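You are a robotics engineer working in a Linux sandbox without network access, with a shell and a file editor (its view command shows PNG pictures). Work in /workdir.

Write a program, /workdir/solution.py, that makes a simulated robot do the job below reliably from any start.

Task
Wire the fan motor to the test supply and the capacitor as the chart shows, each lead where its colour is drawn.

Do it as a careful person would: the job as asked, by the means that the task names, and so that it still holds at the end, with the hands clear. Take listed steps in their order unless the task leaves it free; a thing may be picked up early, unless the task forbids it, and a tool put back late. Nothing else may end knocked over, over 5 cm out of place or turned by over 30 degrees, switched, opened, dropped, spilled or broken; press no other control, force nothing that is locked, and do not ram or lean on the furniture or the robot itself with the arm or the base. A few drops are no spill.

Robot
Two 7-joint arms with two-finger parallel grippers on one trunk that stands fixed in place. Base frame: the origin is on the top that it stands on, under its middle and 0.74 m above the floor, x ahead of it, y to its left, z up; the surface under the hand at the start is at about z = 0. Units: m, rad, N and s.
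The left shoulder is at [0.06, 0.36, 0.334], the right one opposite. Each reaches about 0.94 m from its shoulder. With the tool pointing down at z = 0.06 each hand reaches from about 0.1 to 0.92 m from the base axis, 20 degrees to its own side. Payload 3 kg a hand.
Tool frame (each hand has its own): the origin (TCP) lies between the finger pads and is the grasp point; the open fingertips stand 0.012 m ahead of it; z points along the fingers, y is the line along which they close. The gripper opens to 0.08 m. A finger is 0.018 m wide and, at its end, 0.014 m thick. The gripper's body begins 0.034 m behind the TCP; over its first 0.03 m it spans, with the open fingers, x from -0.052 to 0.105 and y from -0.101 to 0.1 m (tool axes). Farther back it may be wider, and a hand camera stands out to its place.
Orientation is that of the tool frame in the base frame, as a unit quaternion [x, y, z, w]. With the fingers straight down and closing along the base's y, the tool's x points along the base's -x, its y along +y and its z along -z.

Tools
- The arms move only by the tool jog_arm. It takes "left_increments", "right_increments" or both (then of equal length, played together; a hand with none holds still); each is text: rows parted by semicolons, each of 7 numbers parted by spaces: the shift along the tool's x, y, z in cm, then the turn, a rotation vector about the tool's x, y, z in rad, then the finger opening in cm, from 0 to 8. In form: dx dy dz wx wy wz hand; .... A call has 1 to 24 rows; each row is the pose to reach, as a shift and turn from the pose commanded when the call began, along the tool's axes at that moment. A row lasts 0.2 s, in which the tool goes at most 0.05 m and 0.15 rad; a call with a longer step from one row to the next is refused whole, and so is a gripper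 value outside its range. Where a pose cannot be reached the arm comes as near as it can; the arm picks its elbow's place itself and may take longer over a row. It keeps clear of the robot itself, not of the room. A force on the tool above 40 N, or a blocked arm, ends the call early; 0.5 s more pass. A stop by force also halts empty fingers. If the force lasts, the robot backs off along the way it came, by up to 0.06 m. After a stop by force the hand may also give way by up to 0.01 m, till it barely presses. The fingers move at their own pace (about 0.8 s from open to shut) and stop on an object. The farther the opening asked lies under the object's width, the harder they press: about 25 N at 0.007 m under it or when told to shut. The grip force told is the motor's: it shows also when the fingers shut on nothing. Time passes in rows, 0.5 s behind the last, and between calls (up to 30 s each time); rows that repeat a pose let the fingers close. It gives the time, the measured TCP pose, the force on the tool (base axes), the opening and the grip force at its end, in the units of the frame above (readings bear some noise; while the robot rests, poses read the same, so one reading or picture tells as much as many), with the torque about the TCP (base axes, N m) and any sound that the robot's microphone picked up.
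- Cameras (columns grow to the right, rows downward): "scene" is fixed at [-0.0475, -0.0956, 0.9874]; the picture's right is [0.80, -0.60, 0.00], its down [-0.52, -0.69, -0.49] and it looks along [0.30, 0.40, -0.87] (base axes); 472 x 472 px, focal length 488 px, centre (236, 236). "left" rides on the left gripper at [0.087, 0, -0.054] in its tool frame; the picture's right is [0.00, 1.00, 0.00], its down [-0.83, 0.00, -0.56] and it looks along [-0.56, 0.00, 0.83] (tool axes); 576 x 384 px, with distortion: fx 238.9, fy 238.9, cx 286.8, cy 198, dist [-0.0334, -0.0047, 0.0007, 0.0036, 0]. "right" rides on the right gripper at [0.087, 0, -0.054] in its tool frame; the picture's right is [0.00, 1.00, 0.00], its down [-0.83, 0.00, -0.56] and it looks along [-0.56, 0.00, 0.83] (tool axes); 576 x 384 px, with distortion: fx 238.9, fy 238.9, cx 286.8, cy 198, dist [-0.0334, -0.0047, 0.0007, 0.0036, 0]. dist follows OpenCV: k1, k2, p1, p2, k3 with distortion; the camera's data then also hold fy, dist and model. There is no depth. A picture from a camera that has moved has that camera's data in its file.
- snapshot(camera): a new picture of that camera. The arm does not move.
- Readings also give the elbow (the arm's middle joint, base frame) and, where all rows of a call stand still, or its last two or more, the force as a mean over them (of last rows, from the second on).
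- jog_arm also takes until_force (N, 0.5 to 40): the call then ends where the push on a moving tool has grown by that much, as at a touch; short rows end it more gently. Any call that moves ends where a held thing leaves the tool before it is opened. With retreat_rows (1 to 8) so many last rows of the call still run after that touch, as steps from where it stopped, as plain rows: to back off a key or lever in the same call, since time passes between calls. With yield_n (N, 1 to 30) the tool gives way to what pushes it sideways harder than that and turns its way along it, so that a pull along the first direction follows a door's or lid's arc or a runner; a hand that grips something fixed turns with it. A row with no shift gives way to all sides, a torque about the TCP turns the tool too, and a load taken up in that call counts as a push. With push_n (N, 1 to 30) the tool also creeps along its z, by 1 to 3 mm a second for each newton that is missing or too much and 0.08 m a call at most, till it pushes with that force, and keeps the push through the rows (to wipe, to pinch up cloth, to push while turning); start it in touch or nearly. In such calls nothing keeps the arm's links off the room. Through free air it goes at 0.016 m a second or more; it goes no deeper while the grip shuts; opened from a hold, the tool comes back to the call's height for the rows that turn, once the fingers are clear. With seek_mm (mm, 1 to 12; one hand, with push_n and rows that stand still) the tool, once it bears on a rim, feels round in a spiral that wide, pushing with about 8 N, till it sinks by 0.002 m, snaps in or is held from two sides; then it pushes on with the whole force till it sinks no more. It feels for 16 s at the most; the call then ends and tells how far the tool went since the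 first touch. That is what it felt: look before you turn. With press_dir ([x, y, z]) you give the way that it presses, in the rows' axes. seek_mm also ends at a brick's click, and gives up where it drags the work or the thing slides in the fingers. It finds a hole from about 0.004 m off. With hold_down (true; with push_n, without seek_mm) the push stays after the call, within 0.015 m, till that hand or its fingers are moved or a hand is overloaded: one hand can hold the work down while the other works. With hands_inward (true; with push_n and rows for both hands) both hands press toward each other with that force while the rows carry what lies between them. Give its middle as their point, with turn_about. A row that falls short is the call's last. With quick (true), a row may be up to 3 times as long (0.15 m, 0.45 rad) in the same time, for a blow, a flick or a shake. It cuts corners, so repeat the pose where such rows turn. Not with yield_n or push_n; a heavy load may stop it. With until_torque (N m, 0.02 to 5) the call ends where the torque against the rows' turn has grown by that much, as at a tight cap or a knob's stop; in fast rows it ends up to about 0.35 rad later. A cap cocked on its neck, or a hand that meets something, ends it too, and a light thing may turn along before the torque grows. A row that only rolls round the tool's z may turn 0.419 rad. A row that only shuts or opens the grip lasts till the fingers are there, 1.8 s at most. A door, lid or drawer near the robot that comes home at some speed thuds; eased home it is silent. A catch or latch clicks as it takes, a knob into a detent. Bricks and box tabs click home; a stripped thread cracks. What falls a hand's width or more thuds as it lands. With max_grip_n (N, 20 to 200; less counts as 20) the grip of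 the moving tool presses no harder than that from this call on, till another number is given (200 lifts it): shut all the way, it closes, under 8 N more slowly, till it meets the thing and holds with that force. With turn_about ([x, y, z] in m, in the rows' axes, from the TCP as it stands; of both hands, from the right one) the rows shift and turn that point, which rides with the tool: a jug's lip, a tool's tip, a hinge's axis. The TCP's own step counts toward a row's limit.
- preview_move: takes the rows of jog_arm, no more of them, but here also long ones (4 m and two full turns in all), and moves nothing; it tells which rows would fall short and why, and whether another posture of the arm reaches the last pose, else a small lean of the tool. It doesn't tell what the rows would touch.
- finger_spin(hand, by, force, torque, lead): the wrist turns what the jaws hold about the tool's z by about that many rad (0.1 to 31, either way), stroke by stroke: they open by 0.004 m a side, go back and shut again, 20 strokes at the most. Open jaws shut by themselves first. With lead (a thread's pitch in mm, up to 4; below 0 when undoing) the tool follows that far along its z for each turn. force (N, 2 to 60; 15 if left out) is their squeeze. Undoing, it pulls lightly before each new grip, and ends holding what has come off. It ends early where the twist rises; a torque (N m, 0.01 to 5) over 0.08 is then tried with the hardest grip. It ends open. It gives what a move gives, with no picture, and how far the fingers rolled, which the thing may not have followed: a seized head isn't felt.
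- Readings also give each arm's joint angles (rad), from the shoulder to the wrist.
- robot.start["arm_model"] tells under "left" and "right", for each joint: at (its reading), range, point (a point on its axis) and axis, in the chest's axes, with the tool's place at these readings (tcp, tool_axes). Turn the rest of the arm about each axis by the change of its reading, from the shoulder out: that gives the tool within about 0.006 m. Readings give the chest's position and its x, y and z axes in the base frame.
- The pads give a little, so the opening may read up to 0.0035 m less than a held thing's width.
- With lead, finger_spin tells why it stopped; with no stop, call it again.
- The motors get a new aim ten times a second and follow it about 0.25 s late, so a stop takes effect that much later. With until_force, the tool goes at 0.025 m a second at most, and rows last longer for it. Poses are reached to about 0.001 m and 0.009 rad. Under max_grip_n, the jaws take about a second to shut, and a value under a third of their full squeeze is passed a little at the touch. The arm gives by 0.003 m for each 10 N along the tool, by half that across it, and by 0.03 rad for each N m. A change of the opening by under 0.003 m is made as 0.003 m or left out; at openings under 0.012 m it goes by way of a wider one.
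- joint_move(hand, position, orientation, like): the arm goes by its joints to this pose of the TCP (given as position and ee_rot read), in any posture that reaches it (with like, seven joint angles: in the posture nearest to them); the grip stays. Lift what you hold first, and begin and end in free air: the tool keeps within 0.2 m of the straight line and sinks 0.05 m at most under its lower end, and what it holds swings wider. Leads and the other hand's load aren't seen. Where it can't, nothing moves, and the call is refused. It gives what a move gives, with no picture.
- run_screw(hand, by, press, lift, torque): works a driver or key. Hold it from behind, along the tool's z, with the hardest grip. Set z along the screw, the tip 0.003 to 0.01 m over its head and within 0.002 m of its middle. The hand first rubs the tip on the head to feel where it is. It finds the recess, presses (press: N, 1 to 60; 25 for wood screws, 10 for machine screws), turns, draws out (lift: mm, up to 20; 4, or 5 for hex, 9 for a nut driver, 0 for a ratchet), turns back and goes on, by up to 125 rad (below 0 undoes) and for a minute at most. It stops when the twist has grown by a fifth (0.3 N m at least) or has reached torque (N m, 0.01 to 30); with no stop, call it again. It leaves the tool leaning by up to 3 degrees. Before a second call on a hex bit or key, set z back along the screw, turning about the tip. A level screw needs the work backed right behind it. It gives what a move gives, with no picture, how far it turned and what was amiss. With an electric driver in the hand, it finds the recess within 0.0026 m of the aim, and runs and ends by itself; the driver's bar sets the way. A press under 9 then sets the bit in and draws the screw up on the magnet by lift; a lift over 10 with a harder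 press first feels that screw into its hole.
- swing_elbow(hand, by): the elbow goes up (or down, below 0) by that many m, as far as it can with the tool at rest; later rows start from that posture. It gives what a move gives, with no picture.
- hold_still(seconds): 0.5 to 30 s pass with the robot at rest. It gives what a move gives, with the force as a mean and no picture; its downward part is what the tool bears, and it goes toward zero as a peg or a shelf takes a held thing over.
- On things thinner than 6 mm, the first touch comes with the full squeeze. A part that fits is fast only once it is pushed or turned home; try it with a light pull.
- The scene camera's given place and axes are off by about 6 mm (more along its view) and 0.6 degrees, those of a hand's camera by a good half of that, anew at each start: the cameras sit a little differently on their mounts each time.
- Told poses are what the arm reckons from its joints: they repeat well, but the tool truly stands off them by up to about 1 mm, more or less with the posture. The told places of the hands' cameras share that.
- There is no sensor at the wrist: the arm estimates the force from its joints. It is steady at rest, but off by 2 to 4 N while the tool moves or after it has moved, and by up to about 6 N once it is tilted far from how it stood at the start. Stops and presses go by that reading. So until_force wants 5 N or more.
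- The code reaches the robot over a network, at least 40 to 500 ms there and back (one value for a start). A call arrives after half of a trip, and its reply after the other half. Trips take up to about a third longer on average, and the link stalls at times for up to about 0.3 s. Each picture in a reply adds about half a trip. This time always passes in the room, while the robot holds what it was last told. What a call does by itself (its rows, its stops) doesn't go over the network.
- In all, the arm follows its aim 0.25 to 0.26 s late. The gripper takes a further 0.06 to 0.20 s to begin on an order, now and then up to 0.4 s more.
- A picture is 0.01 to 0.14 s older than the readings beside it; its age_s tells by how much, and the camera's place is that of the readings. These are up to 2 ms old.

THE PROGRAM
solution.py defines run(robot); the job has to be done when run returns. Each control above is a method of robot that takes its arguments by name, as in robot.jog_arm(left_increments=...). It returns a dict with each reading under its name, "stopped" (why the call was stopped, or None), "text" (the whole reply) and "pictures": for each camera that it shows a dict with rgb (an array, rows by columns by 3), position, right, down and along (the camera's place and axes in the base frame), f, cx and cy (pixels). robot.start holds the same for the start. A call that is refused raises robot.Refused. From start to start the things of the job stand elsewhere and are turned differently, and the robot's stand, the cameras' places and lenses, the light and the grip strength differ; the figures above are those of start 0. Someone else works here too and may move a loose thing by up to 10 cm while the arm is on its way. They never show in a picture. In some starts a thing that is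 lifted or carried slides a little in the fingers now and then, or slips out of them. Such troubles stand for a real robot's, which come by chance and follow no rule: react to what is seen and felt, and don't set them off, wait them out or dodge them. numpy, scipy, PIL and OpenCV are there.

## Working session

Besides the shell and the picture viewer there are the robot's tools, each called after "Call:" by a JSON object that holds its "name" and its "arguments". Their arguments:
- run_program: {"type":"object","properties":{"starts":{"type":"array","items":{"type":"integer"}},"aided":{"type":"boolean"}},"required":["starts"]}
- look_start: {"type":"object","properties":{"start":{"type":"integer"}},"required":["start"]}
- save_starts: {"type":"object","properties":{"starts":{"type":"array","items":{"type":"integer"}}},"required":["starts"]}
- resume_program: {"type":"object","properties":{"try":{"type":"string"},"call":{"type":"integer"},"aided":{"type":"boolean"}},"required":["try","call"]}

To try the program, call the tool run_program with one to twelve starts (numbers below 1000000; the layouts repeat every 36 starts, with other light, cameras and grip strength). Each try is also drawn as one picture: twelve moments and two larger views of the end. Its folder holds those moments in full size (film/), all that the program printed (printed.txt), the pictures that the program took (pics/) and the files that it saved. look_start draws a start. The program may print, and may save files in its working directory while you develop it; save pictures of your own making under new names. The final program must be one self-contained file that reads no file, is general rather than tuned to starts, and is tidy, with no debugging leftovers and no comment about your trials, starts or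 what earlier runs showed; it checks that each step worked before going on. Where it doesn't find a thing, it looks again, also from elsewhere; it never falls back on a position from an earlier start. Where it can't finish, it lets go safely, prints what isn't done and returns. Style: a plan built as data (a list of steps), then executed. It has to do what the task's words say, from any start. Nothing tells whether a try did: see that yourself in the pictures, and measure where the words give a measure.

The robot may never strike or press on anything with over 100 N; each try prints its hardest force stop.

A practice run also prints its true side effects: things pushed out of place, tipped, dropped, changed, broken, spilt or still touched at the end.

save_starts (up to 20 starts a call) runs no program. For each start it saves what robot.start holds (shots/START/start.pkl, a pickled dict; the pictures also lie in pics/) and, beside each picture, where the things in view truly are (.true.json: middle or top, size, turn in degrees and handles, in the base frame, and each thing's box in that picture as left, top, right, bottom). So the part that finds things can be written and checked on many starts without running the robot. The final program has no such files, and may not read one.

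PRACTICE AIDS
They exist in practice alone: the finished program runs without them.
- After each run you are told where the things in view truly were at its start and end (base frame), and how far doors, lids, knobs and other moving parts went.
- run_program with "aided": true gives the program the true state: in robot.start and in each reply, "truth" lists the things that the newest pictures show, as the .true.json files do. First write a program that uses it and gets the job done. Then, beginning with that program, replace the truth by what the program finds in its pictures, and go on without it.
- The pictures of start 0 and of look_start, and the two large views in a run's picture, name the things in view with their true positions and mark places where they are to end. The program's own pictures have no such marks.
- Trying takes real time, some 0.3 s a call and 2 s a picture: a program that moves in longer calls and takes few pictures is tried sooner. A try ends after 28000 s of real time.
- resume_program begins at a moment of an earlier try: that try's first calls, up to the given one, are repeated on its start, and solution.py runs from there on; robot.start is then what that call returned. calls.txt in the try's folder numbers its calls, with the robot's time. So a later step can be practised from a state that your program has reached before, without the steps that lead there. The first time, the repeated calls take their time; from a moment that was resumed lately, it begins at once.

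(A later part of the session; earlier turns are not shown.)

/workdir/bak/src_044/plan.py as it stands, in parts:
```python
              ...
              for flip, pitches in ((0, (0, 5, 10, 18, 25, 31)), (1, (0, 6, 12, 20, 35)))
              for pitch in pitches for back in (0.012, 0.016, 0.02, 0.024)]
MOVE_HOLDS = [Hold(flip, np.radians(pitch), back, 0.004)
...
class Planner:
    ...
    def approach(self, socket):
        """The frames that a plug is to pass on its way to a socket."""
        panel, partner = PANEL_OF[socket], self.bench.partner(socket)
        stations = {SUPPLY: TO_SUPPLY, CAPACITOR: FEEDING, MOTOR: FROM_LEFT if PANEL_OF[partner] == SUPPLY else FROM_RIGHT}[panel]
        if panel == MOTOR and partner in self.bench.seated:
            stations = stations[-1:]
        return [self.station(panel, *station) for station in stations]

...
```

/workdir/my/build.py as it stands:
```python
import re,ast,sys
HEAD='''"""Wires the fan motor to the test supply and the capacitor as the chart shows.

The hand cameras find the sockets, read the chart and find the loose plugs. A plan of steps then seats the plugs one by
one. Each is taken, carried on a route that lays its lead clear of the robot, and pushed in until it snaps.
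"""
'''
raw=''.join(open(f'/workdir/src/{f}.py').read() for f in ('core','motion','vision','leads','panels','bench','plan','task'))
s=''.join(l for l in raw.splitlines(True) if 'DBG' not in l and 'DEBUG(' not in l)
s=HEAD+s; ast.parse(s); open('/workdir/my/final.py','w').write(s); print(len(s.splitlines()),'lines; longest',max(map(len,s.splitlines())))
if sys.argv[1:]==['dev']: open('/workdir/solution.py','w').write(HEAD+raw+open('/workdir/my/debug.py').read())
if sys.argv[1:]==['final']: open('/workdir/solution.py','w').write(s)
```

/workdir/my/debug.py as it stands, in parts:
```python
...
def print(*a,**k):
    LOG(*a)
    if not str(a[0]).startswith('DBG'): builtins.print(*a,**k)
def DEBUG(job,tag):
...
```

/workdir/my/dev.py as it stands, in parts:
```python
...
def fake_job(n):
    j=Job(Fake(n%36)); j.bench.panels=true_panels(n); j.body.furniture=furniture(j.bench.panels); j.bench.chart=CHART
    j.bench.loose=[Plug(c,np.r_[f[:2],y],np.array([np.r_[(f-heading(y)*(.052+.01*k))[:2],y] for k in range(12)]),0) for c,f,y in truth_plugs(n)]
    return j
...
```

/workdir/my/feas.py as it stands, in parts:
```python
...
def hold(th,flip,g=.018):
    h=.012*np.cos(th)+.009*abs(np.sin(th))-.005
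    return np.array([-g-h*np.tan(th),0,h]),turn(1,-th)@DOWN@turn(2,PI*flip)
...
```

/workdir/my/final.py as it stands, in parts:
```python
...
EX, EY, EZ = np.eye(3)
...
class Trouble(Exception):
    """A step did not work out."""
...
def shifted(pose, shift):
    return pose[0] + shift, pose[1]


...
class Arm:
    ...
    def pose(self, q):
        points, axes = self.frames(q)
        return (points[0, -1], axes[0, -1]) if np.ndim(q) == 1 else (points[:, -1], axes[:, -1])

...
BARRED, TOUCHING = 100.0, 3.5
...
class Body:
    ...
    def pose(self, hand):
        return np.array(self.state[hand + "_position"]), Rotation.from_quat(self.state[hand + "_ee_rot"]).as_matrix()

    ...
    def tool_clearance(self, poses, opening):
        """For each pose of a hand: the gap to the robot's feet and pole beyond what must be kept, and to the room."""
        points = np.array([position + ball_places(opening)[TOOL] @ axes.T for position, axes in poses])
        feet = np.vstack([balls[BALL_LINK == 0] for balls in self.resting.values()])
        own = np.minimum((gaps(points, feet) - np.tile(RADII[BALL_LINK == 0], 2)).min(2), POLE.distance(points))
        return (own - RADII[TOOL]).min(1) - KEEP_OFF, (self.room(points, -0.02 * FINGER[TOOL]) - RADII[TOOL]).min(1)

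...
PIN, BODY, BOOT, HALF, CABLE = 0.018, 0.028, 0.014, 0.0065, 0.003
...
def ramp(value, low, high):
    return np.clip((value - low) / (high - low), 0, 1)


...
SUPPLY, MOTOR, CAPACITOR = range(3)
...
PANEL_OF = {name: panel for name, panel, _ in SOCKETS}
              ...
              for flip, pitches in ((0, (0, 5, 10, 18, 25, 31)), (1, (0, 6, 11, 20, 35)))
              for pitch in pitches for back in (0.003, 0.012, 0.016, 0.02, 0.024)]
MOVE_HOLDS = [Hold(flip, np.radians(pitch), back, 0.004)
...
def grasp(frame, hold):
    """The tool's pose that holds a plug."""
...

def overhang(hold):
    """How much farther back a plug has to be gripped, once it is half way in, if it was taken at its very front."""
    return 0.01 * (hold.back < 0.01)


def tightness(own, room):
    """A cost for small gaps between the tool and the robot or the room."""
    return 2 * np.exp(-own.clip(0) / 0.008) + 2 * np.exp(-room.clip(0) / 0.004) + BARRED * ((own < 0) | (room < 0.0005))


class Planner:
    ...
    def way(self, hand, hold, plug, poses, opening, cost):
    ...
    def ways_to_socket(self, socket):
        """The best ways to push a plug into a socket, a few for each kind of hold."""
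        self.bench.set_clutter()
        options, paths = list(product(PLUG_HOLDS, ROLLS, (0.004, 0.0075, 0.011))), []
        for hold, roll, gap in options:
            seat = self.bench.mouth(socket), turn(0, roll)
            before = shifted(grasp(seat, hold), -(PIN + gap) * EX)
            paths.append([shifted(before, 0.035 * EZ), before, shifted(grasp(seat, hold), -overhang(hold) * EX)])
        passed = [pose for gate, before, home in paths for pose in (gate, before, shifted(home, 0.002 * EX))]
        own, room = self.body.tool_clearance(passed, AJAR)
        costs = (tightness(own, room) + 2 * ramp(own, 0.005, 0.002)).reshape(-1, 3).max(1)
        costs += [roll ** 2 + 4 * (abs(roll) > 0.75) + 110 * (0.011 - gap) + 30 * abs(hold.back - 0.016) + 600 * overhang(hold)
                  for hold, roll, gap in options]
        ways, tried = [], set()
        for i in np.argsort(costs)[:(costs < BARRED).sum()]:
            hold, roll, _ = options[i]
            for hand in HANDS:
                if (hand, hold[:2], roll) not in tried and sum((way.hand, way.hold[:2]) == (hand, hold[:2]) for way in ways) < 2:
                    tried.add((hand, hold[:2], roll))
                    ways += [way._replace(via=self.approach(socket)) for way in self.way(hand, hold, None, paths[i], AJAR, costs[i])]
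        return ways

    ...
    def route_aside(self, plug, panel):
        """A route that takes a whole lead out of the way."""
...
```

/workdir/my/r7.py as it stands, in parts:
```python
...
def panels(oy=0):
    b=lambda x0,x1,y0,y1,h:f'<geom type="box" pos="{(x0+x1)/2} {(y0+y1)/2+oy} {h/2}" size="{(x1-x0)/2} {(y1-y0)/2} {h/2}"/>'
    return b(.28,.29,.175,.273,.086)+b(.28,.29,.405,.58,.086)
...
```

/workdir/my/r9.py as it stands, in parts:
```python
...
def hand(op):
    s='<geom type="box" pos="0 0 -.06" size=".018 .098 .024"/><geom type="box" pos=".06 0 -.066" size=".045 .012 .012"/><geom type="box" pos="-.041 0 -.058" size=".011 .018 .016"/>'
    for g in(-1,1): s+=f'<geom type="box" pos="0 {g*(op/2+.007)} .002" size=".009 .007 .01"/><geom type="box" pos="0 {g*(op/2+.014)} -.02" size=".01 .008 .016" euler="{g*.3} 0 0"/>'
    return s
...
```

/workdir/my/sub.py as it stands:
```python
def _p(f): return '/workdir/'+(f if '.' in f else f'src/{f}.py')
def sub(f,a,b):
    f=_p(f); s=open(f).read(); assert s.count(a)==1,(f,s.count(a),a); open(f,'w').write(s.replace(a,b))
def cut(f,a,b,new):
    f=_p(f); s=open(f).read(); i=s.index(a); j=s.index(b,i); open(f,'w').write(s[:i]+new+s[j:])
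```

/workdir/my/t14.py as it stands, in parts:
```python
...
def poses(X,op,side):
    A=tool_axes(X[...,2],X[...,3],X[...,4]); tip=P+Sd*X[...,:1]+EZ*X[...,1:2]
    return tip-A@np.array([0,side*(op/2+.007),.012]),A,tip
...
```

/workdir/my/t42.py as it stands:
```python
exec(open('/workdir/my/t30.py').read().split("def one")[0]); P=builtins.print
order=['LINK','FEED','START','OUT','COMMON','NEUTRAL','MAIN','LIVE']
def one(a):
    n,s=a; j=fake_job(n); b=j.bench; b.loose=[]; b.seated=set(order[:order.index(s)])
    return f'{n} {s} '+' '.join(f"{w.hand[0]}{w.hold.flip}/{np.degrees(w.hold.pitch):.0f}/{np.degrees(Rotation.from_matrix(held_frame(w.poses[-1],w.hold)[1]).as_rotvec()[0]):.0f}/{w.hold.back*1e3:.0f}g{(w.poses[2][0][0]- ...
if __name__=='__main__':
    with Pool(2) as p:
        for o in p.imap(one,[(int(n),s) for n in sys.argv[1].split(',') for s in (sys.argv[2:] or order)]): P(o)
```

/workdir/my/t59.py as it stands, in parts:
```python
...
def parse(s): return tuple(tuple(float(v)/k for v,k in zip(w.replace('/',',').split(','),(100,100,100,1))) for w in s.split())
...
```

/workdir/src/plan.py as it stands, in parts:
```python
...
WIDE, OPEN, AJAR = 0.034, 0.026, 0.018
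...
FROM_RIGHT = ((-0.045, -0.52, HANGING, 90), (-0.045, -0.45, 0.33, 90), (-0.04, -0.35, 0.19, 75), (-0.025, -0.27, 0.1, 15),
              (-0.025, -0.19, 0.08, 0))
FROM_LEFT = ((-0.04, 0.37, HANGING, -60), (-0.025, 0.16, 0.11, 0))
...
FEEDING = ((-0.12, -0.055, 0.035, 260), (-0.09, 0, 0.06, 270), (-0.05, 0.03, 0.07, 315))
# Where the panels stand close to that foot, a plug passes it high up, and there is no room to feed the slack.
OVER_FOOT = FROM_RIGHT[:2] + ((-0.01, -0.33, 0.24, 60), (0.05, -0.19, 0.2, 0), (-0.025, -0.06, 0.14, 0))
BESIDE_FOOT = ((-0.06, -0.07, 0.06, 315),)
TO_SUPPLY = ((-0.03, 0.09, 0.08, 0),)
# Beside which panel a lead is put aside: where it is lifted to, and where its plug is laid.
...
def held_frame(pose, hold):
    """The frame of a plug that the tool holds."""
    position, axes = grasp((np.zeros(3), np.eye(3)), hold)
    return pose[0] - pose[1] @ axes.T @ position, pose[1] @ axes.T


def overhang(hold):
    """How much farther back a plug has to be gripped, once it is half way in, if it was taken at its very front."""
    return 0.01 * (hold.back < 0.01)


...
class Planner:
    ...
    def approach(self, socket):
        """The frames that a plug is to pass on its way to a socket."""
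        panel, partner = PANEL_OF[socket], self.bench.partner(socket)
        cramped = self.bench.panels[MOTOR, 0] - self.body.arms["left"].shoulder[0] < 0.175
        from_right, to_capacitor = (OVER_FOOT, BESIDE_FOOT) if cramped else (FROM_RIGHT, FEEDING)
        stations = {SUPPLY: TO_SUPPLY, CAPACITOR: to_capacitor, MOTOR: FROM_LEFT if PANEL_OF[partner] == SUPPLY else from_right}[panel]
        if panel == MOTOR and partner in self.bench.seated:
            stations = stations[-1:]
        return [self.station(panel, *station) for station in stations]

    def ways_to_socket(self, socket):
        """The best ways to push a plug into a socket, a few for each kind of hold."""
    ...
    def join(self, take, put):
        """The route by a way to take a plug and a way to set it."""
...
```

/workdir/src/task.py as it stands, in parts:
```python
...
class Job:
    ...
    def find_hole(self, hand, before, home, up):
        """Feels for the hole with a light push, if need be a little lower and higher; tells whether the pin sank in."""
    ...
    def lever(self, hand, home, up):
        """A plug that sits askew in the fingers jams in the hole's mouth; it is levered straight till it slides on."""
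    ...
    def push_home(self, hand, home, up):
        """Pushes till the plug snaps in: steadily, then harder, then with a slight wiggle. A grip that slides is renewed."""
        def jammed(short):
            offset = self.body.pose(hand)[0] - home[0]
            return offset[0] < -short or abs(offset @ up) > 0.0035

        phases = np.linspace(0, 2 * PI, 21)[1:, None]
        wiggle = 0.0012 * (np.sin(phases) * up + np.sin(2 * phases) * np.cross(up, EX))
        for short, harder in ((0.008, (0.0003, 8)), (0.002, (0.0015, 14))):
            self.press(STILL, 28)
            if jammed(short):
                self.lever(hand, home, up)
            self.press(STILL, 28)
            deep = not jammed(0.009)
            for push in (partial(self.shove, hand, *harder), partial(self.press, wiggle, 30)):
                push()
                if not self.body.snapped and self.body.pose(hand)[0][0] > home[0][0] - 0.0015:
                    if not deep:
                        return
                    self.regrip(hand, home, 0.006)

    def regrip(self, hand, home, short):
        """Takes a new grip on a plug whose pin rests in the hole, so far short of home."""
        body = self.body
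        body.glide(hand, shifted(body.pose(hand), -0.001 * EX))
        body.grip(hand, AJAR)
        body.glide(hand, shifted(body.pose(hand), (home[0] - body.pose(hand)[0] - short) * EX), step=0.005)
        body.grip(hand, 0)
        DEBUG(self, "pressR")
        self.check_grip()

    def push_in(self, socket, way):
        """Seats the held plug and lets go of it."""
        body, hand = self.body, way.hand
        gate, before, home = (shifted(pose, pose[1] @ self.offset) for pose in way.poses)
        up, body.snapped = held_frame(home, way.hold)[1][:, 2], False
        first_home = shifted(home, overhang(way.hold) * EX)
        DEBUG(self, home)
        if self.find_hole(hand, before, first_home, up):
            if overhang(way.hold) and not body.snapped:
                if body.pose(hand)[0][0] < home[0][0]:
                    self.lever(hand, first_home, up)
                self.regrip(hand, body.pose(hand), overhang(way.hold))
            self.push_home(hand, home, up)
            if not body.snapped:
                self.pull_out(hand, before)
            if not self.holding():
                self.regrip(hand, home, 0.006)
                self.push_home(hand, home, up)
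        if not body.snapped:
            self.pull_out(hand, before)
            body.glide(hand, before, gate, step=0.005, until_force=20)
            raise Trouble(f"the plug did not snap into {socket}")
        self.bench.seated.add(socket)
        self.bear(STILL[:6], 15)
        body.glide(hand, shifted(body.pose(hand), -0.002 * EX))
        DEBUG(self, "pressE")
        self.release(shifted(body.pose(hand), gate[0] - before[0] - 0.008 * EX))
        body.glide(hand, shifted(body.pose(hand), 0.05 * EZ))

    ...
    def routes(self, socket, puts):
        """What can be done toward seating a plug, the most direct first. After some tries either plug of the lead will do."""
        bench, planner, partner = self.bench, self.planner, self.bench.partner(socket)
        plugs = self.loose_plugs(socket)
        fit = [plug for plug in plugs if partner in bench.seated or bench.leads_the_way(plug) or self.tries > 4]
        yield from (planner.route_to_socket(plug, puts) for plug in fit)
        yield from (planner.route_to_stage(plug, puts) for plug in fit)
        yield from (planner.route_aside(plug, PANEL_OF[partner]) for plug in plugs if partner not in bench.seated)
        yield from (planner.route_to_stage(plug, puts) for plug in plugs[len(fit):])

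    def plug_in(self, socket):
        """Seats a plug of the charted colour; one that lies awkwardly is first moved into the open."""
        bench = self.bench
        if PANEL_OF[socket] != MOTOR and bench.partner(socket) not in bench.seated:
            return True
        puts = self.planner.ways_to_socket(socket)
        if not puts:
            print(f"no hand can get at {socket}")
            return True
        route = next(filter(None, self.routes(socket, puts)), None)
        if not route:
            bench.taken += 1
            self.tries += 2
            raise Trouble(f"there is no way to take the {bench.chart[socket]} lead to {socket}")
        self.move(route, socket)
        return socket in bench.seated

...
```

```bash
cd /workdir && cat src/vision.py src/leads.py src/panels.py
```

```text
# ---------------------------------------------------------------- pictures

class View:
    """A hand camera's picture; mount corrects the camera's told place and axes."""

    def __init__(self, picture, mount=np.zeros(6)):
        self.rgb = np.asarray(picture["rgb"], np.float32)
        self.told_axes = Rotation.from_matrix(np.array([picture[k] for k in ("right", "down", "along")]).T).as_matrix()
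        self.told_position = np.array(picture["position"], float)
        self.focal = np.array([picture["f"], picture.get("fy", picture["f"])])
        self.centre = np.array([picture["cx"], picture["cy"]]) - 0.5
        self.lens = np.array(picture.get("dist", np.zeros(5)), float)
        self.correct(mount)

    def correct(self, mount):
        self.position = self.told_position + self.told_axes @ mount[:3]
        self.axes = self.told_axes @ Rotation.from_rotvec(mount[3:]).as_matrix()

    def bend(self, xy):
        k1, k2, p1, p2, k3 = self.lens
        x, y = xy[..., 0], xy[..., 1]
        r2 = np.minimum(x * x + y * y, 3.0)
        k = 1 + r2 * (k1 + r2 * (k2 + r2 * k3))
        return np.stack([x * k + 2 * p1 * x * y + p2 * (r2 + 2 * x * x),
                         y * k + 2 * p2 * x * y + p1 * (r2 + 2 * y * y)], -1)

    def project(self, points):
        local = (points - self.position) @ self.axes
        return self.bend(local[..., :2] / np.maximum(local[..., 2:], 1e-4)) * self.focal + self.centre

    def rays(self, pixels):
        bent = (np.asarray(pixels, float) - self.centre) / self.focal
        xy = bent.copy()
        for _ in range(10):
            xy += bent - self.bend(xy)
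        return np.concatenate([xy, np.ones_like(xy[..., :1])], -1) @ self.axes.T

    def on_plane(self, pixels, point, normal):
        rays = self.rays(pixels)
        return self.position + rays * ((point - self.position) @ normal / (rays @ normal))[..., None]

    def sample(self, image, points, outside=np.nan):
        """The image's values where the points show in it."""
        pixels = np.clip(self.project(points), -10, 5000).astype(np.float32)
        flat = pixels.reshape(-1, 2)
        flat = np.resize(flat, (len(flat) // 1000 + 1, 1000, 2))
        values = cv2.remap(image, flat, None, cv2.INTER_LINEAR, borderValue=(outside,) * 3)
        count = pixels.size // 2
        return values.reshape((-1,) + image.shape[2:])[:count].reshape(pixels.shape[:-1] + image.shape[2:])


# ---------------------------------------------------------------- sockets

RING = 0.0097
SOCKET_HEIGHT = 0.042


def circle(radius, count, normal=EX):
    angle = np.arange(count) * 2 * PI / count
    return radius * (np.cos(angle)[:, None] * np.cross(EZ, normal) + np.sin(angle)[:, None] * EZ)


def whiteness(view):
    return np.log(view.rgb[..., 0] + view.rgb[..., 1] + 12)


def fit_ring(view, guess, normal=EX, reach=0.003):
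    """The middle and radius of a socket's pale ring in the plane through the guess, and how much of it shows."""
    image = whiteness(view)
    spokes = circle(1.0, 48, normal)
    middle, radius = guess.copy(), RING
    for span in (reach, 0.0015):
        radii = radius + np.arange(-span - 0.001, span + 0.001, 0.0001)
        values = np.nan_to_num(view.sample(image, middle + spokes[:, None] * radii[:, None]), nan=9.0)
        slope = -ndimage.gaussian_filter1d(np.exp(values), 4, axis=1, order=1)[:, 10:-10]
        peak = slope.argmax(1) + 10
        rows = np.arange(len(spokes))
        clear = (values[rows, peak - 10] - values[rows, peak + 9] > 0.25) & (values.max(1) < 8)
        if clear.sum() < 12:
            return None
        design, found = np.c_[spokes[clear] @ np.cross(EZ, normal), spokes[clear, 2], np.ones(clear.sum())], radii[peak][clear]
        weight = np.ones(len(found))
        for scale in (0.001, 0.0007, 0.0005, 0.0003, 0.0003, 0.0003):
            fit = np.linalg.lstsq(design * weight[:, None], found * weight, rcond=None)[0]
            weight = 1 / (1 + ((design @ fit - found) / scale) ** 2)
        middle, radius = middle + fit[0] * np.cross(EZ, normal) + fit[1] * EZ, fit[2]
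    return middle, radius, (np.abs(design @ fit - found) < 0.0005).sum() / len(spokes)


def find_rings(view, low, high):
    """Pale rings with a dark hole on upright faces that look toward the robot, between two corners."""
    image = whiteness(view)
    x, y = np.meshgrid(np.arange(low[0], high[0], 0.001), np.arange(low[1], high[1], 0.001), indexing="ij")
    spots = np.stack([x, y, np.full_like(x, SOCKET_HEIGHT)], -1)
    pale = np.sort(view.sample(image, spots[:, :, None] + circle(0.65 * RING, 12)), -1)[..., 1]
    around = np.sort(view.sample(image, spots[:, :, None] + circle(1.3 * RING, 12)), -1)[..., -3]
    score = np.nan_to_num(np.minimum(pale - around, 1.5 * (pale - view.sample(image, spots))))
    score[-unit(view.position - spots)[..., 0] < 0.3] = 0
    rings = []
    for spot in spots[(score == ndimage.maximum_filter(score, 15)) & (score > 0.2)]:
        ring = fit_ring(view, spot)
        if ring and ring[2] > 0.6 and abs(ring[1] / RING - 1) < 0.2 and all(norm(ring[0] - r[0]) > 0.01 for r in rings):
            rings.append(ring)
    return rings


# ---------------------------------------------------------------- leads

COLOURS = ("red", "black", "yellow", "blue")
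PIN, BODY, BOOT, HALF, CABLE = 0.018, 0.028, 0.014, 0.0065, 0.003
BENCH = np.array([[-0.1, -0.16], [0.62, 1.0]])

# The outline of a plug's body, pin along x: points (x, y), their outward normals and their weights.
OUTLINE = np.array([(-x, s * HALF, 0, s, 1) for x in np.linspace(0.003, BODY - 0.003, 6) for s in (-1, 1)]
                   + [(0, y, 1, 0, 1.5) for y in (-0.004, 0, 0.004)]
                   + [(-BODY, y, -1, 0, 1) for y in (-0.006, 0.006)])


def ramp(value, low, high):
    return np.clip((value - low) / (high - low), 0, 1)


def on_bench(points):
    return ((points[..., :2] > BENCH[0]) & (points[..., :2] < BENCH[1])).all(-1)


def tints(view):
    """Log brightness, redness and blueness of each pixel."""
    rgb = cv2.GaussianBlur(view.rgb, (0, 0), 0.6) + 4
    return np.log(np.stack([rgb.sum(-1), rgb[..., 0] / rgb[..., 1], rgb[..., 2] / rgb[..., 1]], -1))


def colour_maps(view):
    """How much each pixel looks like each lead, judged against the bench's wood; "light" is its brightness."""
    tint = tints(view)
    pixels = np.stack(np.meshgrid(np.arange(0, tint.shape[1], 6), np.arange(0, tint.shape[0], 6)), -1)
    sparse = tint[::6, ::6]
    wood = (on_bench(view.on_plane(pixels, np.zeros(3), EZ)) & (view.rays(pixels)[..., 2] < -0.3)
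            & (np.abs(sparse[..., 1] - sparse[..., 2] - 0.55) < 0.3))
    light, red, blue = np.moveaxis(tint - np.median(sparse[wood] if wood.any() else sparse[0], 0), -1, 0)
    cold = blue - red
    maps = {"red": ramp(red + np.minimum(blue, 0), 0.2, 0.7),
            "yellow": ramp((-blue - np.maximum(red, 0)) + 0.8 * ramp(light, 0.3, 0.7) * ramp(-blue - red, -0.05, 0.15), 0.25, 0.9),
            "blue": ramp(cold, 0.62, 1.08),
            "black": ramp(cold, 0.08, 0.36) * ramp(np.maximum(cold, ndimage.maximum_filter(cold, 5) - 0.15), 0.95, 0.7) * ramp(light, 0.6, 0.2),
            "light": light}
    return {name: image.astype(np.float32) for name, image in maps.items()}


def place(spots, points):
    """Points given in a plug's frame, for plugs that lie at spots (x, y, yaw)."""
    cos, sin = np.cos(spots[..., 2:]), np.sin(spots[..., 2:])
    x, y = spots[..., :1] + cos * points[:, 0] - sin * points[:, 1], spots[..., 1:2] + sin * points[:, 0] + cos * points[:, 1]
    return np.stack([x, y, np.full_like(x, HALF)], -1)


def outline_match(view, image, shapes, blur):
    """For plugs of the shapes (x, y, yaw, by how much each side swells): how well a colour ends along their outlines."""
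    edge = place(shapes[..., :3], OUTLINE)
    normal = place(shapes[..., :3], OUTLINE[:, :2] + OUTLINE[:, 2:4]) - edge
    edge += normal * (shapes[..., 3:] * np.abs(OUTLINE[:, 3]))[..., None]
    edge[..., 2] -= (HALF - 0.0015 * np.abs(OUTLINE[:, 3])) * np.sign(np.einsum("...i,...i", normal, view.position - edge))
    return sum(view.sample(image, edge - normal * d, 0.0) - view.sample(image, edge + normal * d, 1.0)
               for d in (blur, 2 * blur)) / 2


def pin_match(view, light, image, spots):
    """How much a bright pin, not a coloured cable, stands out before plugs at the spots."""
    points = place(spots, grid((0.006, 0.009, 0.012, 0.015), (-0.0045, -0.0012, 0, 0.0012, 0.0045)))
    bright, coloured = (view.sample(values, points, 0.0).reshape(spots.shape[:-1] + (4, 5)) for values in (light, image))
    shine = np.tanh(2 * (bright[..., 1:4].mean(-1) - (bright[..., 0] + bright[..., 4]) / 2).clip(0))
    return (shine - 1.5 * ramp(coloured.mean(-1), 0.25, 0.55)).mean(-1)


def fit_plug(view, maps, colour, middle, yaws=np.arange(48) * PI / 24, reach=0.002):
    """The spot of the plug whose body lies about the middle, and how sure that is."""
    blur = max(0.001, 0.9 * norm(view.position - np.r_[middle, 0]) / view.focal[0])
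    boot = np.array([(-BODY - 0.004, 0), (-BODY - 0.008, 0), (-BODY - 0.012, 0)])

    def matches(shapes, blur):
        return (outline_match(view, maps[colour], shapes, blur), pin_match(view, maps["light"], maps[colour], shapes[..., :3]),
                view.sample(maps[colour], place(shapes[..., :3], boot), 0.0).mean(-1))

    def best(shapes, blur):
        shapes[:, 3] = shapes[:, 3].clip(-0.001, 0.003)  # blur, or a plug that lies on its edge, makes it look wider
        outline, pin, tail = matches(shapes, blur)
        return shapes[(np.average(outline, 1, OUTLINE[:, 4]) + 0.3 * pin + 0.3 * tail).argmax()]

    x, y, yaw = grid(np.arange(-0.009, 0.01, 0.003) + BODY / 2, np.arange(-reach, reach + 0.001, 0.002), yaws).T
    fronts = middle + x[:, None] * np.c_[np.cos(yaw), np.sin(yaw)] + y[:, None] * np.c_[-np.sin(yaw), np.cos(yaw)]
    shape = best(np.c_[fronts, yaw, np.full_like(yaw, 0.0005)], max(blur, 0.0015))
    for size in (1, 0.5, 0.5, 0.25, 0.12):
        shape = best(shape + grid(*[np.arange(-2, 3)] * 3, (-1, 0, 1)) * [0.0012, 0.0012, 0.06, 0.0015] * size, blur)
    spot, (outline, pin, tail) = shape[:3], matches(shape, blur)
    sides = min(outline[OUTLINE[:, 3] == side].mean() for side in (-1, 1))
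    slant = (view.position - middle_of(spot)) @ heading(spot[2]) / (view.position[2] - HALF)
    spot = spot + heading(spot[2]) * (0.0012 + 0.003 * np.clip(slant, -1, 0.7))  # the shaded end face shows little colour
    return spot, 0.5 * sides + 0.25 * (outline[OUTLINE[:, 2] == 1].mean() + pin + tail) - 0.1


def find_plugs(view, maps, colour, hidden, least=0.5):
    """The spots (x, y, yaw) of the plugs of a colour that lie on the bench, surest first."""
    x, y = np.meshgrid(np.arange(*BENCH[:, 0], 0.002), np.arange(*BENCH[:, 1], 0.002), indexing="ij")
    points = np.stack([x, y, np.full_like(x, HALF)], -1)
    image = (view.sample(maps[colour], points, 0.0) * (unit(view.position - points)[..., 2] > 0.58)).astype(np.float32)
    thick = cv2.GaussianBlur(image, (0, 0), 2) - 0.7 * cv2.GaussianBlur(image, (0, 0), 7)
    peaks = np.argwhere((thick == ndimage.maximum_filter(thick, 9)) & (thick > 0.15))
    peaks = sorted(peaks[~hidden(points[peaks[:, 0], peaks[:, 1]])], key=lambda peak: -thick[tuple(peak)])
    plugs = []
    for spot, sure in sorted((fit_plug(view, maps, colour, points[i, j, :2]) for i, j in peaks[:12]), key=lambda fit: -fit[1]):
        if sure > least and all(norm(middle_of(spot) - middle_of(known)) > 0.012 for known, _ in plugs):
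            plugs.append((spot, sure))
    return plugs


def middle_of(spot):
    return place(spot, np.array([(-BODY / 2, 0)]))[0]


def cable_match(view, image, spots):
    """How well a cable shows at the spots (x, y, yaw), running along their yaw."""
    points = place(spots, grid((-0.004, 0, 0.004), (-0.006, 0, 0.006))) - (HALF - CABLE) * EZ
    values = view.sample(image, points, 0.0).reshape(spots.shape[:-1] + (3, 3))
    return (values[..., 1] - (values[..., 0] + values[..., 2]) / 2).mean(-1)


def trace_cable(view, image, spot):
    """Spots a centimetre apart along the cable that leaves a plug's boot, as far as it shows; they point to the plug."""
    trails = np.r_[place(spot, np.array([(-BODY - BOOT, 0)]))[0, :2], spot[2]][None, None]
    scores, bends = np.zeros((1, 1)), np.linspace(-0.45, 0.45, 13)
    for _ in range(28):
        last = np.repeat(trails[:, -1], len(bends), 0)
        bend = np.tile(bends, len(trails))
        way = last[:, 2] + bend / 2
        steps = last + np.c_[-0.01 * np.cos(way), -0.01 * np.sin(way), bend]
        total = np.repeat(scores[:, -1], len(bends)) + cable_match(view, image, steps) - 0.09 - 0.6 * bend ** 2
        order = np.argsort(-total)
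        kept = order[np.sort(np.unique(np.round(steps[order] / [0.0012, 0.0012, 0.1]), axis=0, return_index=True)[1])[:60]]
        trails = np.concatenate([trails[kept // len(bends)], steps[kept, None]], 1)
        scores = np.c_[scores[kept // len(bends)], total[kept]]
    best, end = np.unravel_index(scores.argmax(), scores.shape)
    return trails[best, 1:end + 1]


def fit_cable(view, image, spot):
    """The spot on a cable that is nearest to the given one, and how sure that is."""
    side, bend = grid(np.arange(-0.02, 0.021, 0.001), np.arange(-0.5, 0.51, 0.05)).T
    spots = spot + np.c_[-side * np.sin(spot[2]), side * np.cos(spot[2]), bend]
    along = np.c_[np.cos(spots[:, 2]), np.sin(spots[:, 2]), 0 * side]
    match = np.mean([cable_match(view, image, spots + along * step) for step in (-0.012, 0, 0.012)], 0)
    best = (match - 8 * np.abs(side) - 0.1 * np.abs(bend)).argmax()
    return spots[best], 1.5 * match[best]


# ---------------------------------------------------------------- the three panels

# The sockets from left to right, as the chart draws them too: name, panel and offset from the panel's middle.
SUPPLY, MOTOR, CAPACITOR = range(3)
SOCKETS = (("LIVE", SUPPLY, 0.02), ("NEUTRAL", SUPPLY, -0.02),
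           ("COMMON", MOTOR, 0.06), ("MAIN", MOTOR, 0.02), ("LINK", MOTOR, -0.02), ("START", MOTOR, -0.06),
           ("FEED", CAPACITOR, 0.02), ("OUT", CAPACITOR, -0.02))
NAMES = [name for name, _, _ in SOCKETS]
PANEL, ALONG = (np.array([socket[k] for socket in SOCKETS]) for k in (1, 2))
PANEL_OF = {name: panel for name, panel, _ in SOCKETS}
PANEL_GAPS = np.array([0.155, 0.0, -0.265])
PAD_CORNER = np.array([0.009, 0.0087, -0.0058])


def socket_places(panels):
    """The mouths of the sockets, from the (x, y) of the panels' faces."""
    return np.c_[panels[PANEL, 0], panels[PANEL, 1] + ALONG, np.full(len(PANEL), SOCKET_HEIGHT)]


def match_panels(rings):
    """Rough places of the panels that explain most rings, and how many sockets were seen."""
    pattern = socket_places(np.c_[np.zeros(3), PANEL_GAPS])[:, :2]
    shifts = (rings[:, None, :2] - pattern).reshape(-1, 2)
    near = norm(shifts[:, None, None] + pattern[:, None] - rings[:, :2]) < 0.015
    best = (near.any(2).sum(1) + 0.01 * near.sum((1, 2))).argmax()
    sockets, seen = np.nonzero(near[best])
    return (rings[seen, :2] - pattern[sockets]).mean(0) + np.c_[np.zeros(3), PANEL_GAPS], len(set(sockets))


def sight_sockets(view, panels):
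    """The sockets whose rings show clearly near their expected places, as (number, pixel)."""
    sightings = []
    for number, mouth in enumerate(socket_places(panels)):
        if unit(mouth - view.position)[0] > 0.3 and norm(mouth - view.position) < 0.45:
            ring = fit_ring(view, mouth, reach=0.004)
            ring = ring and fit_ring(view, ring[0])
            if ring and ring[2] > 0.75 and abs(ring[1] / RING - 1) < 0.15:
                sightings.append((number, view.project(ring[0])))
    return sightings


def sight_pads(view, position, axes, opening):
    """The corners where the dark pads meet the white fingers, as (point, pixel)."""
    image, sightings = whiteness(view), []
    for side in (-1, 1):
        corner = (PAD_CORNER + EY * opening / 2) * [1, side, 1]
        edges = np.r_[np.linspace(0.002, 0.015, 8)[:, None] * EZ, np.linspace(0.002, 0.012, 8)[:, None] * -EX]
        spot, across = corner, EY * side * 0.0007
        for step in (0.0005, 0.0001):
            spots = spot + grid(np.arange(-26, 27), np.arange(-26, 27), [0]) * step
            points = spots[:, None] + edges
            rise = (view.sample(image, position + (points + across) @ axes.T, 0.0)
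                    - view.sample(image, position + (points - across) @ axes.T, 9.0))
            score = np.sqrt(np.maximum(rise, 0)).reshape(-1, 2, 8).mean(2).prod(1)
            spot = spots[score.argmax()]
        if score.max() > 0.3:
            sightings.append((position + axes @ corner, view.project(position + axes @ spot)))
    return sightings


def adjust(sightings, panels):
    """The panels' places and the cameras' mounts that best explain sightings (hand, view, socket or point, pixel)."""
    def misses(values):
        mounts, places = dict(zip(HANDS, values[:12].reshape(2, 6))), values[12:].reshape(3, 2)
        mouths, out = socket_places(places), []
        for hand, view, seen, pixel in sightings:
            view.correct(mounts[hand])
            point = seen if np.ndim(seen) else mouths[seen]
            out.append((view.project(point) - pixel) / (0.1 + 0.06 / norm(point - view.position)))
        return np.concatenate(out + [values[:12] / np.tile([0.0035] * 3 + [0.006] * 3, 2),
                                     (places - panels).ravel() / 0.03])

    values = least_squares(misses, np.r_[np.zeros(12), panels.ravel()], loss="soft_l1", x_scale=0.003).x
    return values[12:].reshape(3, 2), dict(zip(HANDS, values[:12].reshape(2, 6)))


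def easel_frame(panels):
    """The middle of the chart's lower edge, and its axes: x up the sheet, y to the left."""
    return np.r_[panels[MOTOR] + [0.151, -0.05], 0.14], turn(1, -np.radians(68))


def furniture(panels):
    """The fixed things round the panels, as obstacles."""
    supply, motor, capacitor = np.c_[panels, np.zeros(3)]
    return [Box((0, -0.055, 0), (0.078, 0.055, 0.126), supply), Box((0, -0.055, 0), (0.14, 0.055, 0.004), supply),
            Box((0, -0.085, 0), (0.028, 0.085, 0.086), motor), Box((0, -0.085, 0), (0.14, 0.085, 0.004), motor),
            Box((0.04, -0.025, 0.04), (0.13, 0.064, 0.13), motor, round_about=1),
            Box((0.05, -0.025, 0), (0.12, 0.064, 0.06), motor), Box((0.08, -0.08, 0.08), (0.09, 0, 0.09), motor),
            Box((0, -0.049, 0), (0.028, 0.049, 0.086), capacitor), Box((0, -0.049, 0), (0.14, 0.049, 0.004), capacitor),
            Box((0.029, -0.024, 0), (0.077, 0.024, 0.135), capacitor, round_about=2),
            Box((0, -0.22, -0.02), (0.3, 0.22, 0), *easel_frame(panels)),
            Box((0.18, -0.225, 0), (0.33, -0.195, 0.15), motor), Box((0.18, 0.115, 0), (0.33, 0.145, 0.15), motor),
            Box((-2, 0.53, 0), (2, 1, 2), motor), Box((-0.09, -1.3, 0), (0.6, -0.62, 0.15), motor),
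            Box((0.14, -1.3, 0), (0.6, -0.59, 0.27), motor)]


def read_chart(view, panels):
    """The colour that the chart draws at each socket, or None if its row of dots is not all seen."""
    origin, axes = easel_frame(panels)
    up, left = np.meshgrid(np.arange(0.01, 0.28, 0.001), np.arange(0.21, -0.21, -0.001), indexing="ij")
    tint = view.sample(tints(view), origin + np.stack([up, left, 0 * up], -1) @ axes.T)
    light, red, blue = np.moveaxis(np.nan_to_num(tint - np.nanmedian(tint, (0, 1))), -1, 0)
    inks = {"red": red > 0.55, "yellow": (blue < -0.55) & (red < 0.45), "blue": blue - red > 0.6,
            "black": (light < -0.65) & (np.abs(red) < 0.25) & (np.abs(blue) < 0.25)}
    dots = []
    for colour, ink in inks.items():
        depth = ndimage.distance_transform_edt(ink)
        labels, count = ndimage.label(depth > 4.5)
        dots += [(*ndimage.center_of_mass(labels == i), colour) for i in range(1, count + 1) if depth[labels == i].max() < 11]
    for level, _, _ in dots:
        row = [colour for height, _, colour in sorted(dots, key=lambda dot: dot[1]) if abs(height - level) < 7]
        if sorted(row) == sorted(COLOURS * 2):
            return dict(zip(NAMES, row))
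    return None
```

```bash
cd /workdir && export OMP_NUM_THREADS=1 && cp -r src bak/src_054b && cat > /tmp/ed.py <<'EOF'
exec(open('/workdir/my/sub.py').read())
cut('plan','# Where the panels stand close to that foot','TO_SUPPLY','')
sub('plan','''        cramped = self.bench.panels[MOTOR, 0] - self.body.arms["left"].shoulder[0] < 0.175
        from_right, to_capacitor = (OVER_FOOT, BESIDE_FOOT) if cramped else (FROM_RIGHT, FEEDING)
        stations = {SUPPLY: TO_SUPPLY, CAPACITOR: to_capacitor, MOTOR: FROM_LEFT if PANEL_OF[partner] == SUPPLY else from_right}[panel]
''','''        stations = {SUPPLY: TO_SUPPLY, CAPACITOR: FEEDING, MOTOR: FROM_LEFT if PANEL_OF[partner] == SUPPLY else FROM_RIGHT}[panel]
''')
EOF
cat > my/t72.py <<'EOF'
exec(open('/workdir/my/t30.py').read().split("def one")[0]); P=builtins.print
def one(a):
    n,s,seated=a; j=fake_job(n); b=j.bench; b.loose=[]; b.seated=set(seated)
    return f'{n} {s} {seated} '+' '.join(f"{w.hand[0]}{w.hold.flip}/{np.degrees(w.hold.pitch):.0f}/{np.degrees(Rotation.from_matrix(held_frame(w.poses[-1],w.hold)[1]).as_rotvec()[0]):.0f}/{w.hold.back*1e3:.0f}g{(w.poses[2][0][0]-w.poses[1][0][0]+overhang(w.hold)-PIN)*1e3:.0f}o{j.body.tool_clearance(w.poses,AJAR)[0].min()*1e3:.0f}:{w.costs.min():.1f}" for w in sorted(j.planner.ways_to_socket(s),key=lambda w:w.costs.min())[:8])
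if __name__=='__main__':
    with Pool(2) as p:
        for o in p.imap(one,[(10,'START',()),(10,'LINK',('START',)),(10,'FEED',()),(32,'START',()),(32,'LINK',('START',)),(4,'START',()),(4,'LINK',()),(4,'MAIN',())]): P(o)
EOF
python my/t72.py
```

```text
10 START () l0/10/-25/16g4o6:4.1 l0/25/-40/24g7o6:5.3 l0/5/-20/20g4o3:5.4 l0/10/-20/16g4o1:5.8 l0/18/-25/12g4o2:6.3 l0/0/-15/24g4o1:6.9 l1/0/-15/24g4o1:7.5 l0/18/-20/3g4o4:10.0
10 LINK ('START',) l0/18/-15/16g11o13:1.2 l0/10/-15/20g11o17:1.3 l0/5/-10/24g11o12:1.4 l1/35/-40/16g11o35:1.7 l1/20/-15/16g11o11:1.7 l0/31/-40/24g11o35:1.7 l0/18/-20/16g11o19:1.8 l0/5/-15/24g11o18:1.8
10 FEED () r1/11/46/3g4o1:18.5
32 START () 
32 LINK ('START',) l0/10/-25/16g4o0:7.0 l0/10/-20/3g4o7:10.1 l0/18/-25/3g4o3:11.9 l0/25/-30/3g4o0:13.6
4 START () 
4 LINK () 
4 MAIN () l0/10/-25/3g4o6:11.1 l0/10/-20/3g4o2:12.3 l0/18/-30/3g4o2:13.7
```

```bash
cd /workdir && export OMP_NUM_THREADS=1 && cat >> /tmp/ed.py <<'EOF'
sub('plan','for back in (0.003, 0.012, 0.016, 0.02, 0.024)]','for back in (0.012, 0.016, 0.02, 0.024)]')
cut('plan','def overhang(hold):','def tightness','')
sub('plan','shifted(grasp(seat, hold), -overhang(hold) * EX)])','grasp(seat, hold)])')
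sub('plan','''        costs = (tightness(own, room) + 2 * ramp(own, 0.005, 0.002)).reshape(-1, 3).max(1)
        costs += [roll ** 2 + 4 * (abs(roll) > 0.75) + 110 * (0.011 - gap) + 30 * abs(hold.back - 0.016) + 600 * overhang(hold)
                  for hold, roll, gap in options]
''','''        costs = (tightness(own, room) + 2 * ramp(own, 0.005, 0.002) + BARRED * (own < 0.0015)).reshape(-1, 3).max(1)
        costs += [roll ** 2 + 4 * (abs(roll) > 0.75) + 110 * (0.011 - gap) + 30 * abs(hold.back - 0.016)
                  for hold, roll, gap in options]
''')
sub('task','''        first_home = shifted(home, overhang(way.hold) * EX)
        DEBUG(self, home)
        if self.find_hole(hand, before, first_home, up):
            if overhang(way.hold) and not body.snapped:
                if body.pose(hand)[0][0] < home[0][0]:
                    self.lever(hand, first_home, up)
                self.regrip(hand, body.pose(hand), overhang(way.hold))
''','''        DEBUG(self, home)
        if self.find_hole(hand, before, home, up):
''')
sub('task','''    def regrip(self, hand, home, short):
        """Takes a new grip on a plug whose pin rests in the hole, so far short of home."""''','''    def regrip(self, hand, home):
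        """Takes a new grip on a plug whose pin rests in the hole, just short of home."""''')
sub('task','body.pose(hand)[0] - short) * EX), step=0.005)','body.pose(hand)[0] - 0.006) * EX), step=0.005)')
s=open('/workdir/src/task.py').read().replace('self.regrip(hand, home, 0.006)','self.regrip(hand, home)'); open('/workdir/src/task.py','w').write(s)
sub('task','''            self.tries += 2
            raise Trouble(f"there is no way''','''            raise Trouble(f"there is no way''')
sub('task','''        yield from (planner.route_aside(plug, PANEL_OF[partner])''','''        self.tries += 2  # the last resorts use up more tries
        yield from (planner.route_aside(plug, PANEL_OF[partner])''')
for f in ('my/t42.py','my/t72.py'): sub(f,'+overhang(w.hold)','')
EOF
python /tmp/ed.py && python my/build.py && python - <<'EOF'
import ast,re
s=open('/workdir/my/final.py').read(); t=ast.parse(s)
names=set()
for n in ast.walk(t):
    if isinstance(n,(ast.FunctionDef,ast.ClassDef)): names.add(n.name)
for n in t.body:
    if isinstance(n,ast.Assign):
        for g in n.targets: names|={x.id for x in ast.walk(g) if isinstance(x,ast.Name)}
    if isinstance(n,(ast.Import,ast.ImportFrom)): names|={(a.asname or a.name) for a in n.names}
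print('unused:',[n for n in names if len(re.findall(r'\b'+n+r'\b',s))<2])
L=[len(l) for l in s.splitlines()]; print(sum(l>120 for l in L),sum(l>130 for l in L),sum(l>140 for l in L))
EOF
python -m pyflakes my/final.py 2>&1 | head; python -m black --version
```

```text
1788 lines; longest 155
unused: ['tool_axes', 'run']
60 14 2
python3.13: No module named pyflakes
python3.13: No module named black
```

```bash
cd /workdir && awk 'length>120 && !/DBG/ {print FILENAME":"FNR": "$0}' src/{core,motion,vision,leads,panels,bench,plan,task}.py | sed 's/^src\///'
```

```text
motion.py:6: POLE_BASE = [Box((-0.057, -0.057, 0), (0.057, 0.057, 0.085), round_about=2), Box((-0.13, -0.034, 0.075), (0.086, 0.034, 0.115))]
motion.py:32:         """Takes in the robot's reply to a move. After a knock the arm feels its way, and after a few it stops for good."""
motion.py:52:         return np.min([points[..., 2] - floor] + [box.distance(points) for box in POLE_BASE + self.furniture + self.clutter], 0)
motion.py:102:         """How hard paths press on their bounds, from 0 to TOUCHING and beyond; the tool counts at its free poses only."""
motion.py:111:         layers = {i: self.arms[hand].postures(*pose, 72) for i, pose in enumerate(poses) if i % 2 or i in (0, len(poses) - 1)}
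motion.py:134:         blend = np.vstack([nodes] + [nodes[some] + share * steps[some] for some, share in ((legs, 0.5), (legs[-1:], 0.8))])
motion.py:153:             curve = spread.T @ block_diag(*slopes @ slopes.swapaxes(1, 2)) @ spread + smooth + (1 + count) * np.eye(path.size)
motion.py:165:             return np.array([gap.min(1) for gap in (*self.clearance(hand, q, self.width(hand)), heights)] + [0.1 * arm.slack(q)])
motion.py:327:             if self.jog(hand, part, until_force=until_force)["stopped"] or norm(self.pose(hand)[0] - part[-1][0]) > 0.02:
motion.py:329:         return norm(self.pose(hand)[0] - poses[-1][0]) < 0.0025 and angle_between(self.pose(hand)[1], poses[-1][1]) < 0.04
vision.py:83:         design, found = np.c_[spokes[clear] @ np.cross(EZ, normal), spokes[clear, 2], np.ones(clear.sum())], radii[peak][clear]
leads.py:39:             "yellow": ramp((-blue - np.maximum(red, 0)) + 0.8 * ramp(light, 0.3, 0.7) * ramp(-blue - red, -0.05, 0.15), 0.25, 0.9),
leads.py:41:             "black": ramp(cold, 0.08, 0.36) * ramp(np.maximum(cold, ndimage.maximum_filter(cold, 5) - 0.15), 0.95, 0.7) * ramp(light, 0.6, 0.2),
leads.py:49:     x, y = spots[..., :1] + cos * points[:, 0] - sin * points[:, 1], spots[..., 1:2] + sin * points[:, 0] + cos * points[:, 1]
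leads.py:54:     """For plugs of the shapes (x, y, yaw, by how much each side swells): how well a colour ends along their outlines."""
leads.py:58:     edge[..., 2] -= (HALF - 0.0015 * np.abs(OUTLINE[:, 3])) * np.sign(np.einsum("...i,...i", normal, view.position - edge))
leads.py:66:     bright, coloured = (view.sample(values, points, 0.0).reshape(spots.shape[:-1] + (4, 5)) for values in (light, image))
leads.py:77:         return (outline_match(view, maps[colour], shapes, blur), pin_match(view, maps["light"], maps[colour], shapes[..., :3]),
leads.py:93:     spot = spot + heading(spot[2]) * (0.0012 + 0.003 * np.clip(slant, -1, 0.7))  # the shaded end face shows little colour
leads.py:106:     for spot, sure in sorted((fit_plug(view, maps, colour, points[i, j, :2]) for i, j in peaks[:12]), key=lambda fit: -fit[1]):
leads.py:124:     """Spots a centimetre apart along the cable that leaves a plug's boot, as far as it shows; they point to the plug."""
leads.py:134:         kept = order[np.sort(np.unique(np.round(steps[order] / [0.0012, 0.0012, 0.1]), axis=0, return_index=True)[1])[:60]]
panels.py:111:         dots += [(*ndimage.center_of_mass(labels == i), colour) for i in range(1, count + 1) if depth[labels == i].max() < 11]
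bench.py:10:               Box((-2, 0.98, 0), (2, 2, 2)), Box((0.15, -0.9, 0), (0.9, -0.08, 0.15)), Box((0.35, -0.9, 0), (0.9, -0.05, 0.27))]
bench.py:33:     for shift in ((0, 0, 0), (0, 0, 0.02), (0, 0.02 * outward, 0), (0, 0.03 * outward, 0.03), (-0.03, 0.03 * outward, 0.05)):
bench.py:90:         """Whether this is the plug for the motor: the one from which its lead curled to the left before it was moved."""
bench.py:100:             [Box((-BODY - BOOT - 0.01, -0.008, -0.008), (0, 0.008, 0.008), self.mouth(socket), round_about=0) for socket in self.seated]
bench.py:101:             + [Box((-BODY - BOOT / 2, -HALF, -HALF), (0, HALF, HALF), *lying(plug.spot)) for plug in self.loose if plug is not target])
bench.py:170:         return behind | np.any([box.hides(view.position, points) for box in body.furniture + POLE_BASE + [POLE] + seated], 0)
bench.py:200:             near = [socket for socket in self.seated if norm(self.mouth(socket) - target) < 0.2 and matches.get(socket, 0) < 0.4]
bench.py:204:                 values = view.sample(colour_maps(view)[self.chart[socket]], points - 0.001 * EZ)[~self.hidden("left", view, points)]
bench.py:218:             self.outlooks += [(pose, in_sight(pose, SPOTS) * clear) for pose, free in zip(poses, (own > 0.03) & (room > 0.02)) if free]
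bench.py:241:             if len(fresh()) == self.due(colour) or any(count >= (2 if self.leads_the_way(plug) else 6) for plug in fresh()):
bench.py:248:             outlooks = [outlook for outlook in outlooks if norm(outlook[0][0] + outlook[0][1] @ CAMERA - view.position) > 0.04]
plan.py:19:               for flip, pitches in ((0, (-40, -20, 0, 20)), (1, (-15, 0, 20, 40))) for pitch in pitches for back in (0.012, 0.022)]
plan.py:26: # A lead's first plug is lifted till the lead hangs free; it comes down to the motor so that the lead is laid out behind it.
plan.py:27: FROM_RIGHT = ((-0.045, -0.52, HANGING, 90), (-0.045, -0.45, 0.33, 90), (-0.04, -0.35, 0.19, 75), (-0.025, -0.27, 0.1, 15),
plan.py:34: ASIDE = {CAPACITOR: ((0.09, -0.25, HANGING, 60), (0.22, -0.11, HALF, 60)), SUPPLY: ((0.09, 0.22, HANGING, -60), (0.23, 0.14, HALF, -60))}
plan.py:79:             paths, lost = body.track(hand, q, [between(a, b, share) for a, b in zip(poses, poses[1:]) for share in (0, 0.5, 1)])
plan.py:82:         return [Way(hand, hold, plug, poses, opening, q[costs < BARRED], costs[costs < BARRED])] if costs.min() < BARRED else []
plan.py:90:         stations = {SUPPLY: TO_SUPPLY, CAPACITOR: FEEDING, MOTOR: FROM_LEFT if PANEL_OF[partner] == SUPPLY else FROM_RIGHT}[panel]
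plan.py:112:                 if (hand, hold[:2], roll) not in tried and sum((way.hand, way.hold[:2]) == (hand, hold[:2]) for way in ways) < 2:
plan.py:114:                     ways += [way._replace(via=self.approach(socket)) for way in self.way(hand, hold, None, paths[i], AJAR, costs[i])]
plan.py:123:             cost += 3 * ((along < 0.015) & (aside < opening / 2 + 0.016) & (aside >= 0.008 * (lead.colour == plug.colour))).any()
plan.py:134:             own, room = self.body.tool_clearance([between(start, pose, i / 4) for start in starts for i in range(5)], opening)
plan.py:135:             costs = tightness(own - 0.005, room - 0.003).reshape(2, -1).max(1) + (0, 0.3) + 4 * abs(skew) + self.snag(plug, pose, opening)
plan.py:148:             found = self.ways_to_plug(plug, [(hand, hold._replace(site=site)) for hand in HANDS for hold in CABLE_HOLDS])
plan.py:156:         """The gaps that a carried plug must keep: to the room, to the air over the motor's panel, and the slack in its lead."""
plan.py:187:         """The tool's poses as it carries a plug from one pose to another: along a lane, and on through the given frames."""
plan.py:196:         effort = np.cumsum([0] + [norm(b[0] - a[0]) / 0.03 + angle_between(a[1], b[1]) / 0.2 for a, b in zip(frames, frames[1:])])
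plan.py:197:         marks = np.interp(np.linspace(0, effort[-1], int(effort[-1]) + 3), effort, np.linspace(0, len(frames) - 1.000001, len(frames)))
plan.py:204:         carried = self.carrying(between(*take.poses, 0.55), put.via, between(*put.poses[:2], 0.55 if put.plug else 0.2), take.hold)
plan.py:225:             alike = [way.hand == take.hand and angle_between(way.poses[1][1], take.poses[1][1]) < 0.3 for way, _ in pairs]
plan.py:245:                        norm(outline - body.arms["left"].shoulder * [1, 1, 0]).min(1) - 0.12, outline[..., 0].min(1) + 0.03], 0)
plan.py:247:         costs = 12 * shift + (0.8 if anchor is None else 2) * spin + 0.3 * np.abs(STAGES[:, 2]) + 5 * np.exp(-free.clip(0) / 0.025)
task.py:29:             found, sure = fit_plug(view, colour_maps(view), colour, middle_of(spot)[:2], spot[2] + np.arange(-3, 4) * 0.12, 0.014)
task.py:97:         body.jog(hand, [shifted(pose, shift) for shift in shifts], push_n=force, press_dir=(EX @ pose[1]).tolist(), **options)
task.py:150:         """Pushes till the plug snaps in: steadily, then harder, then with a slight wiggle. A grip that slides is renewed."""
task.py:247:         if self.bench.partner(socket) in self.bench.seated or all(plug.spot[0] > face - 0.02 and (plug.cable[:, 0] > face - 0.08).all() for plug in plugs):
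task.py:256:         """What can be done toward seating a plug, the most direct first. After some tries either plug of the lead will do."""
```

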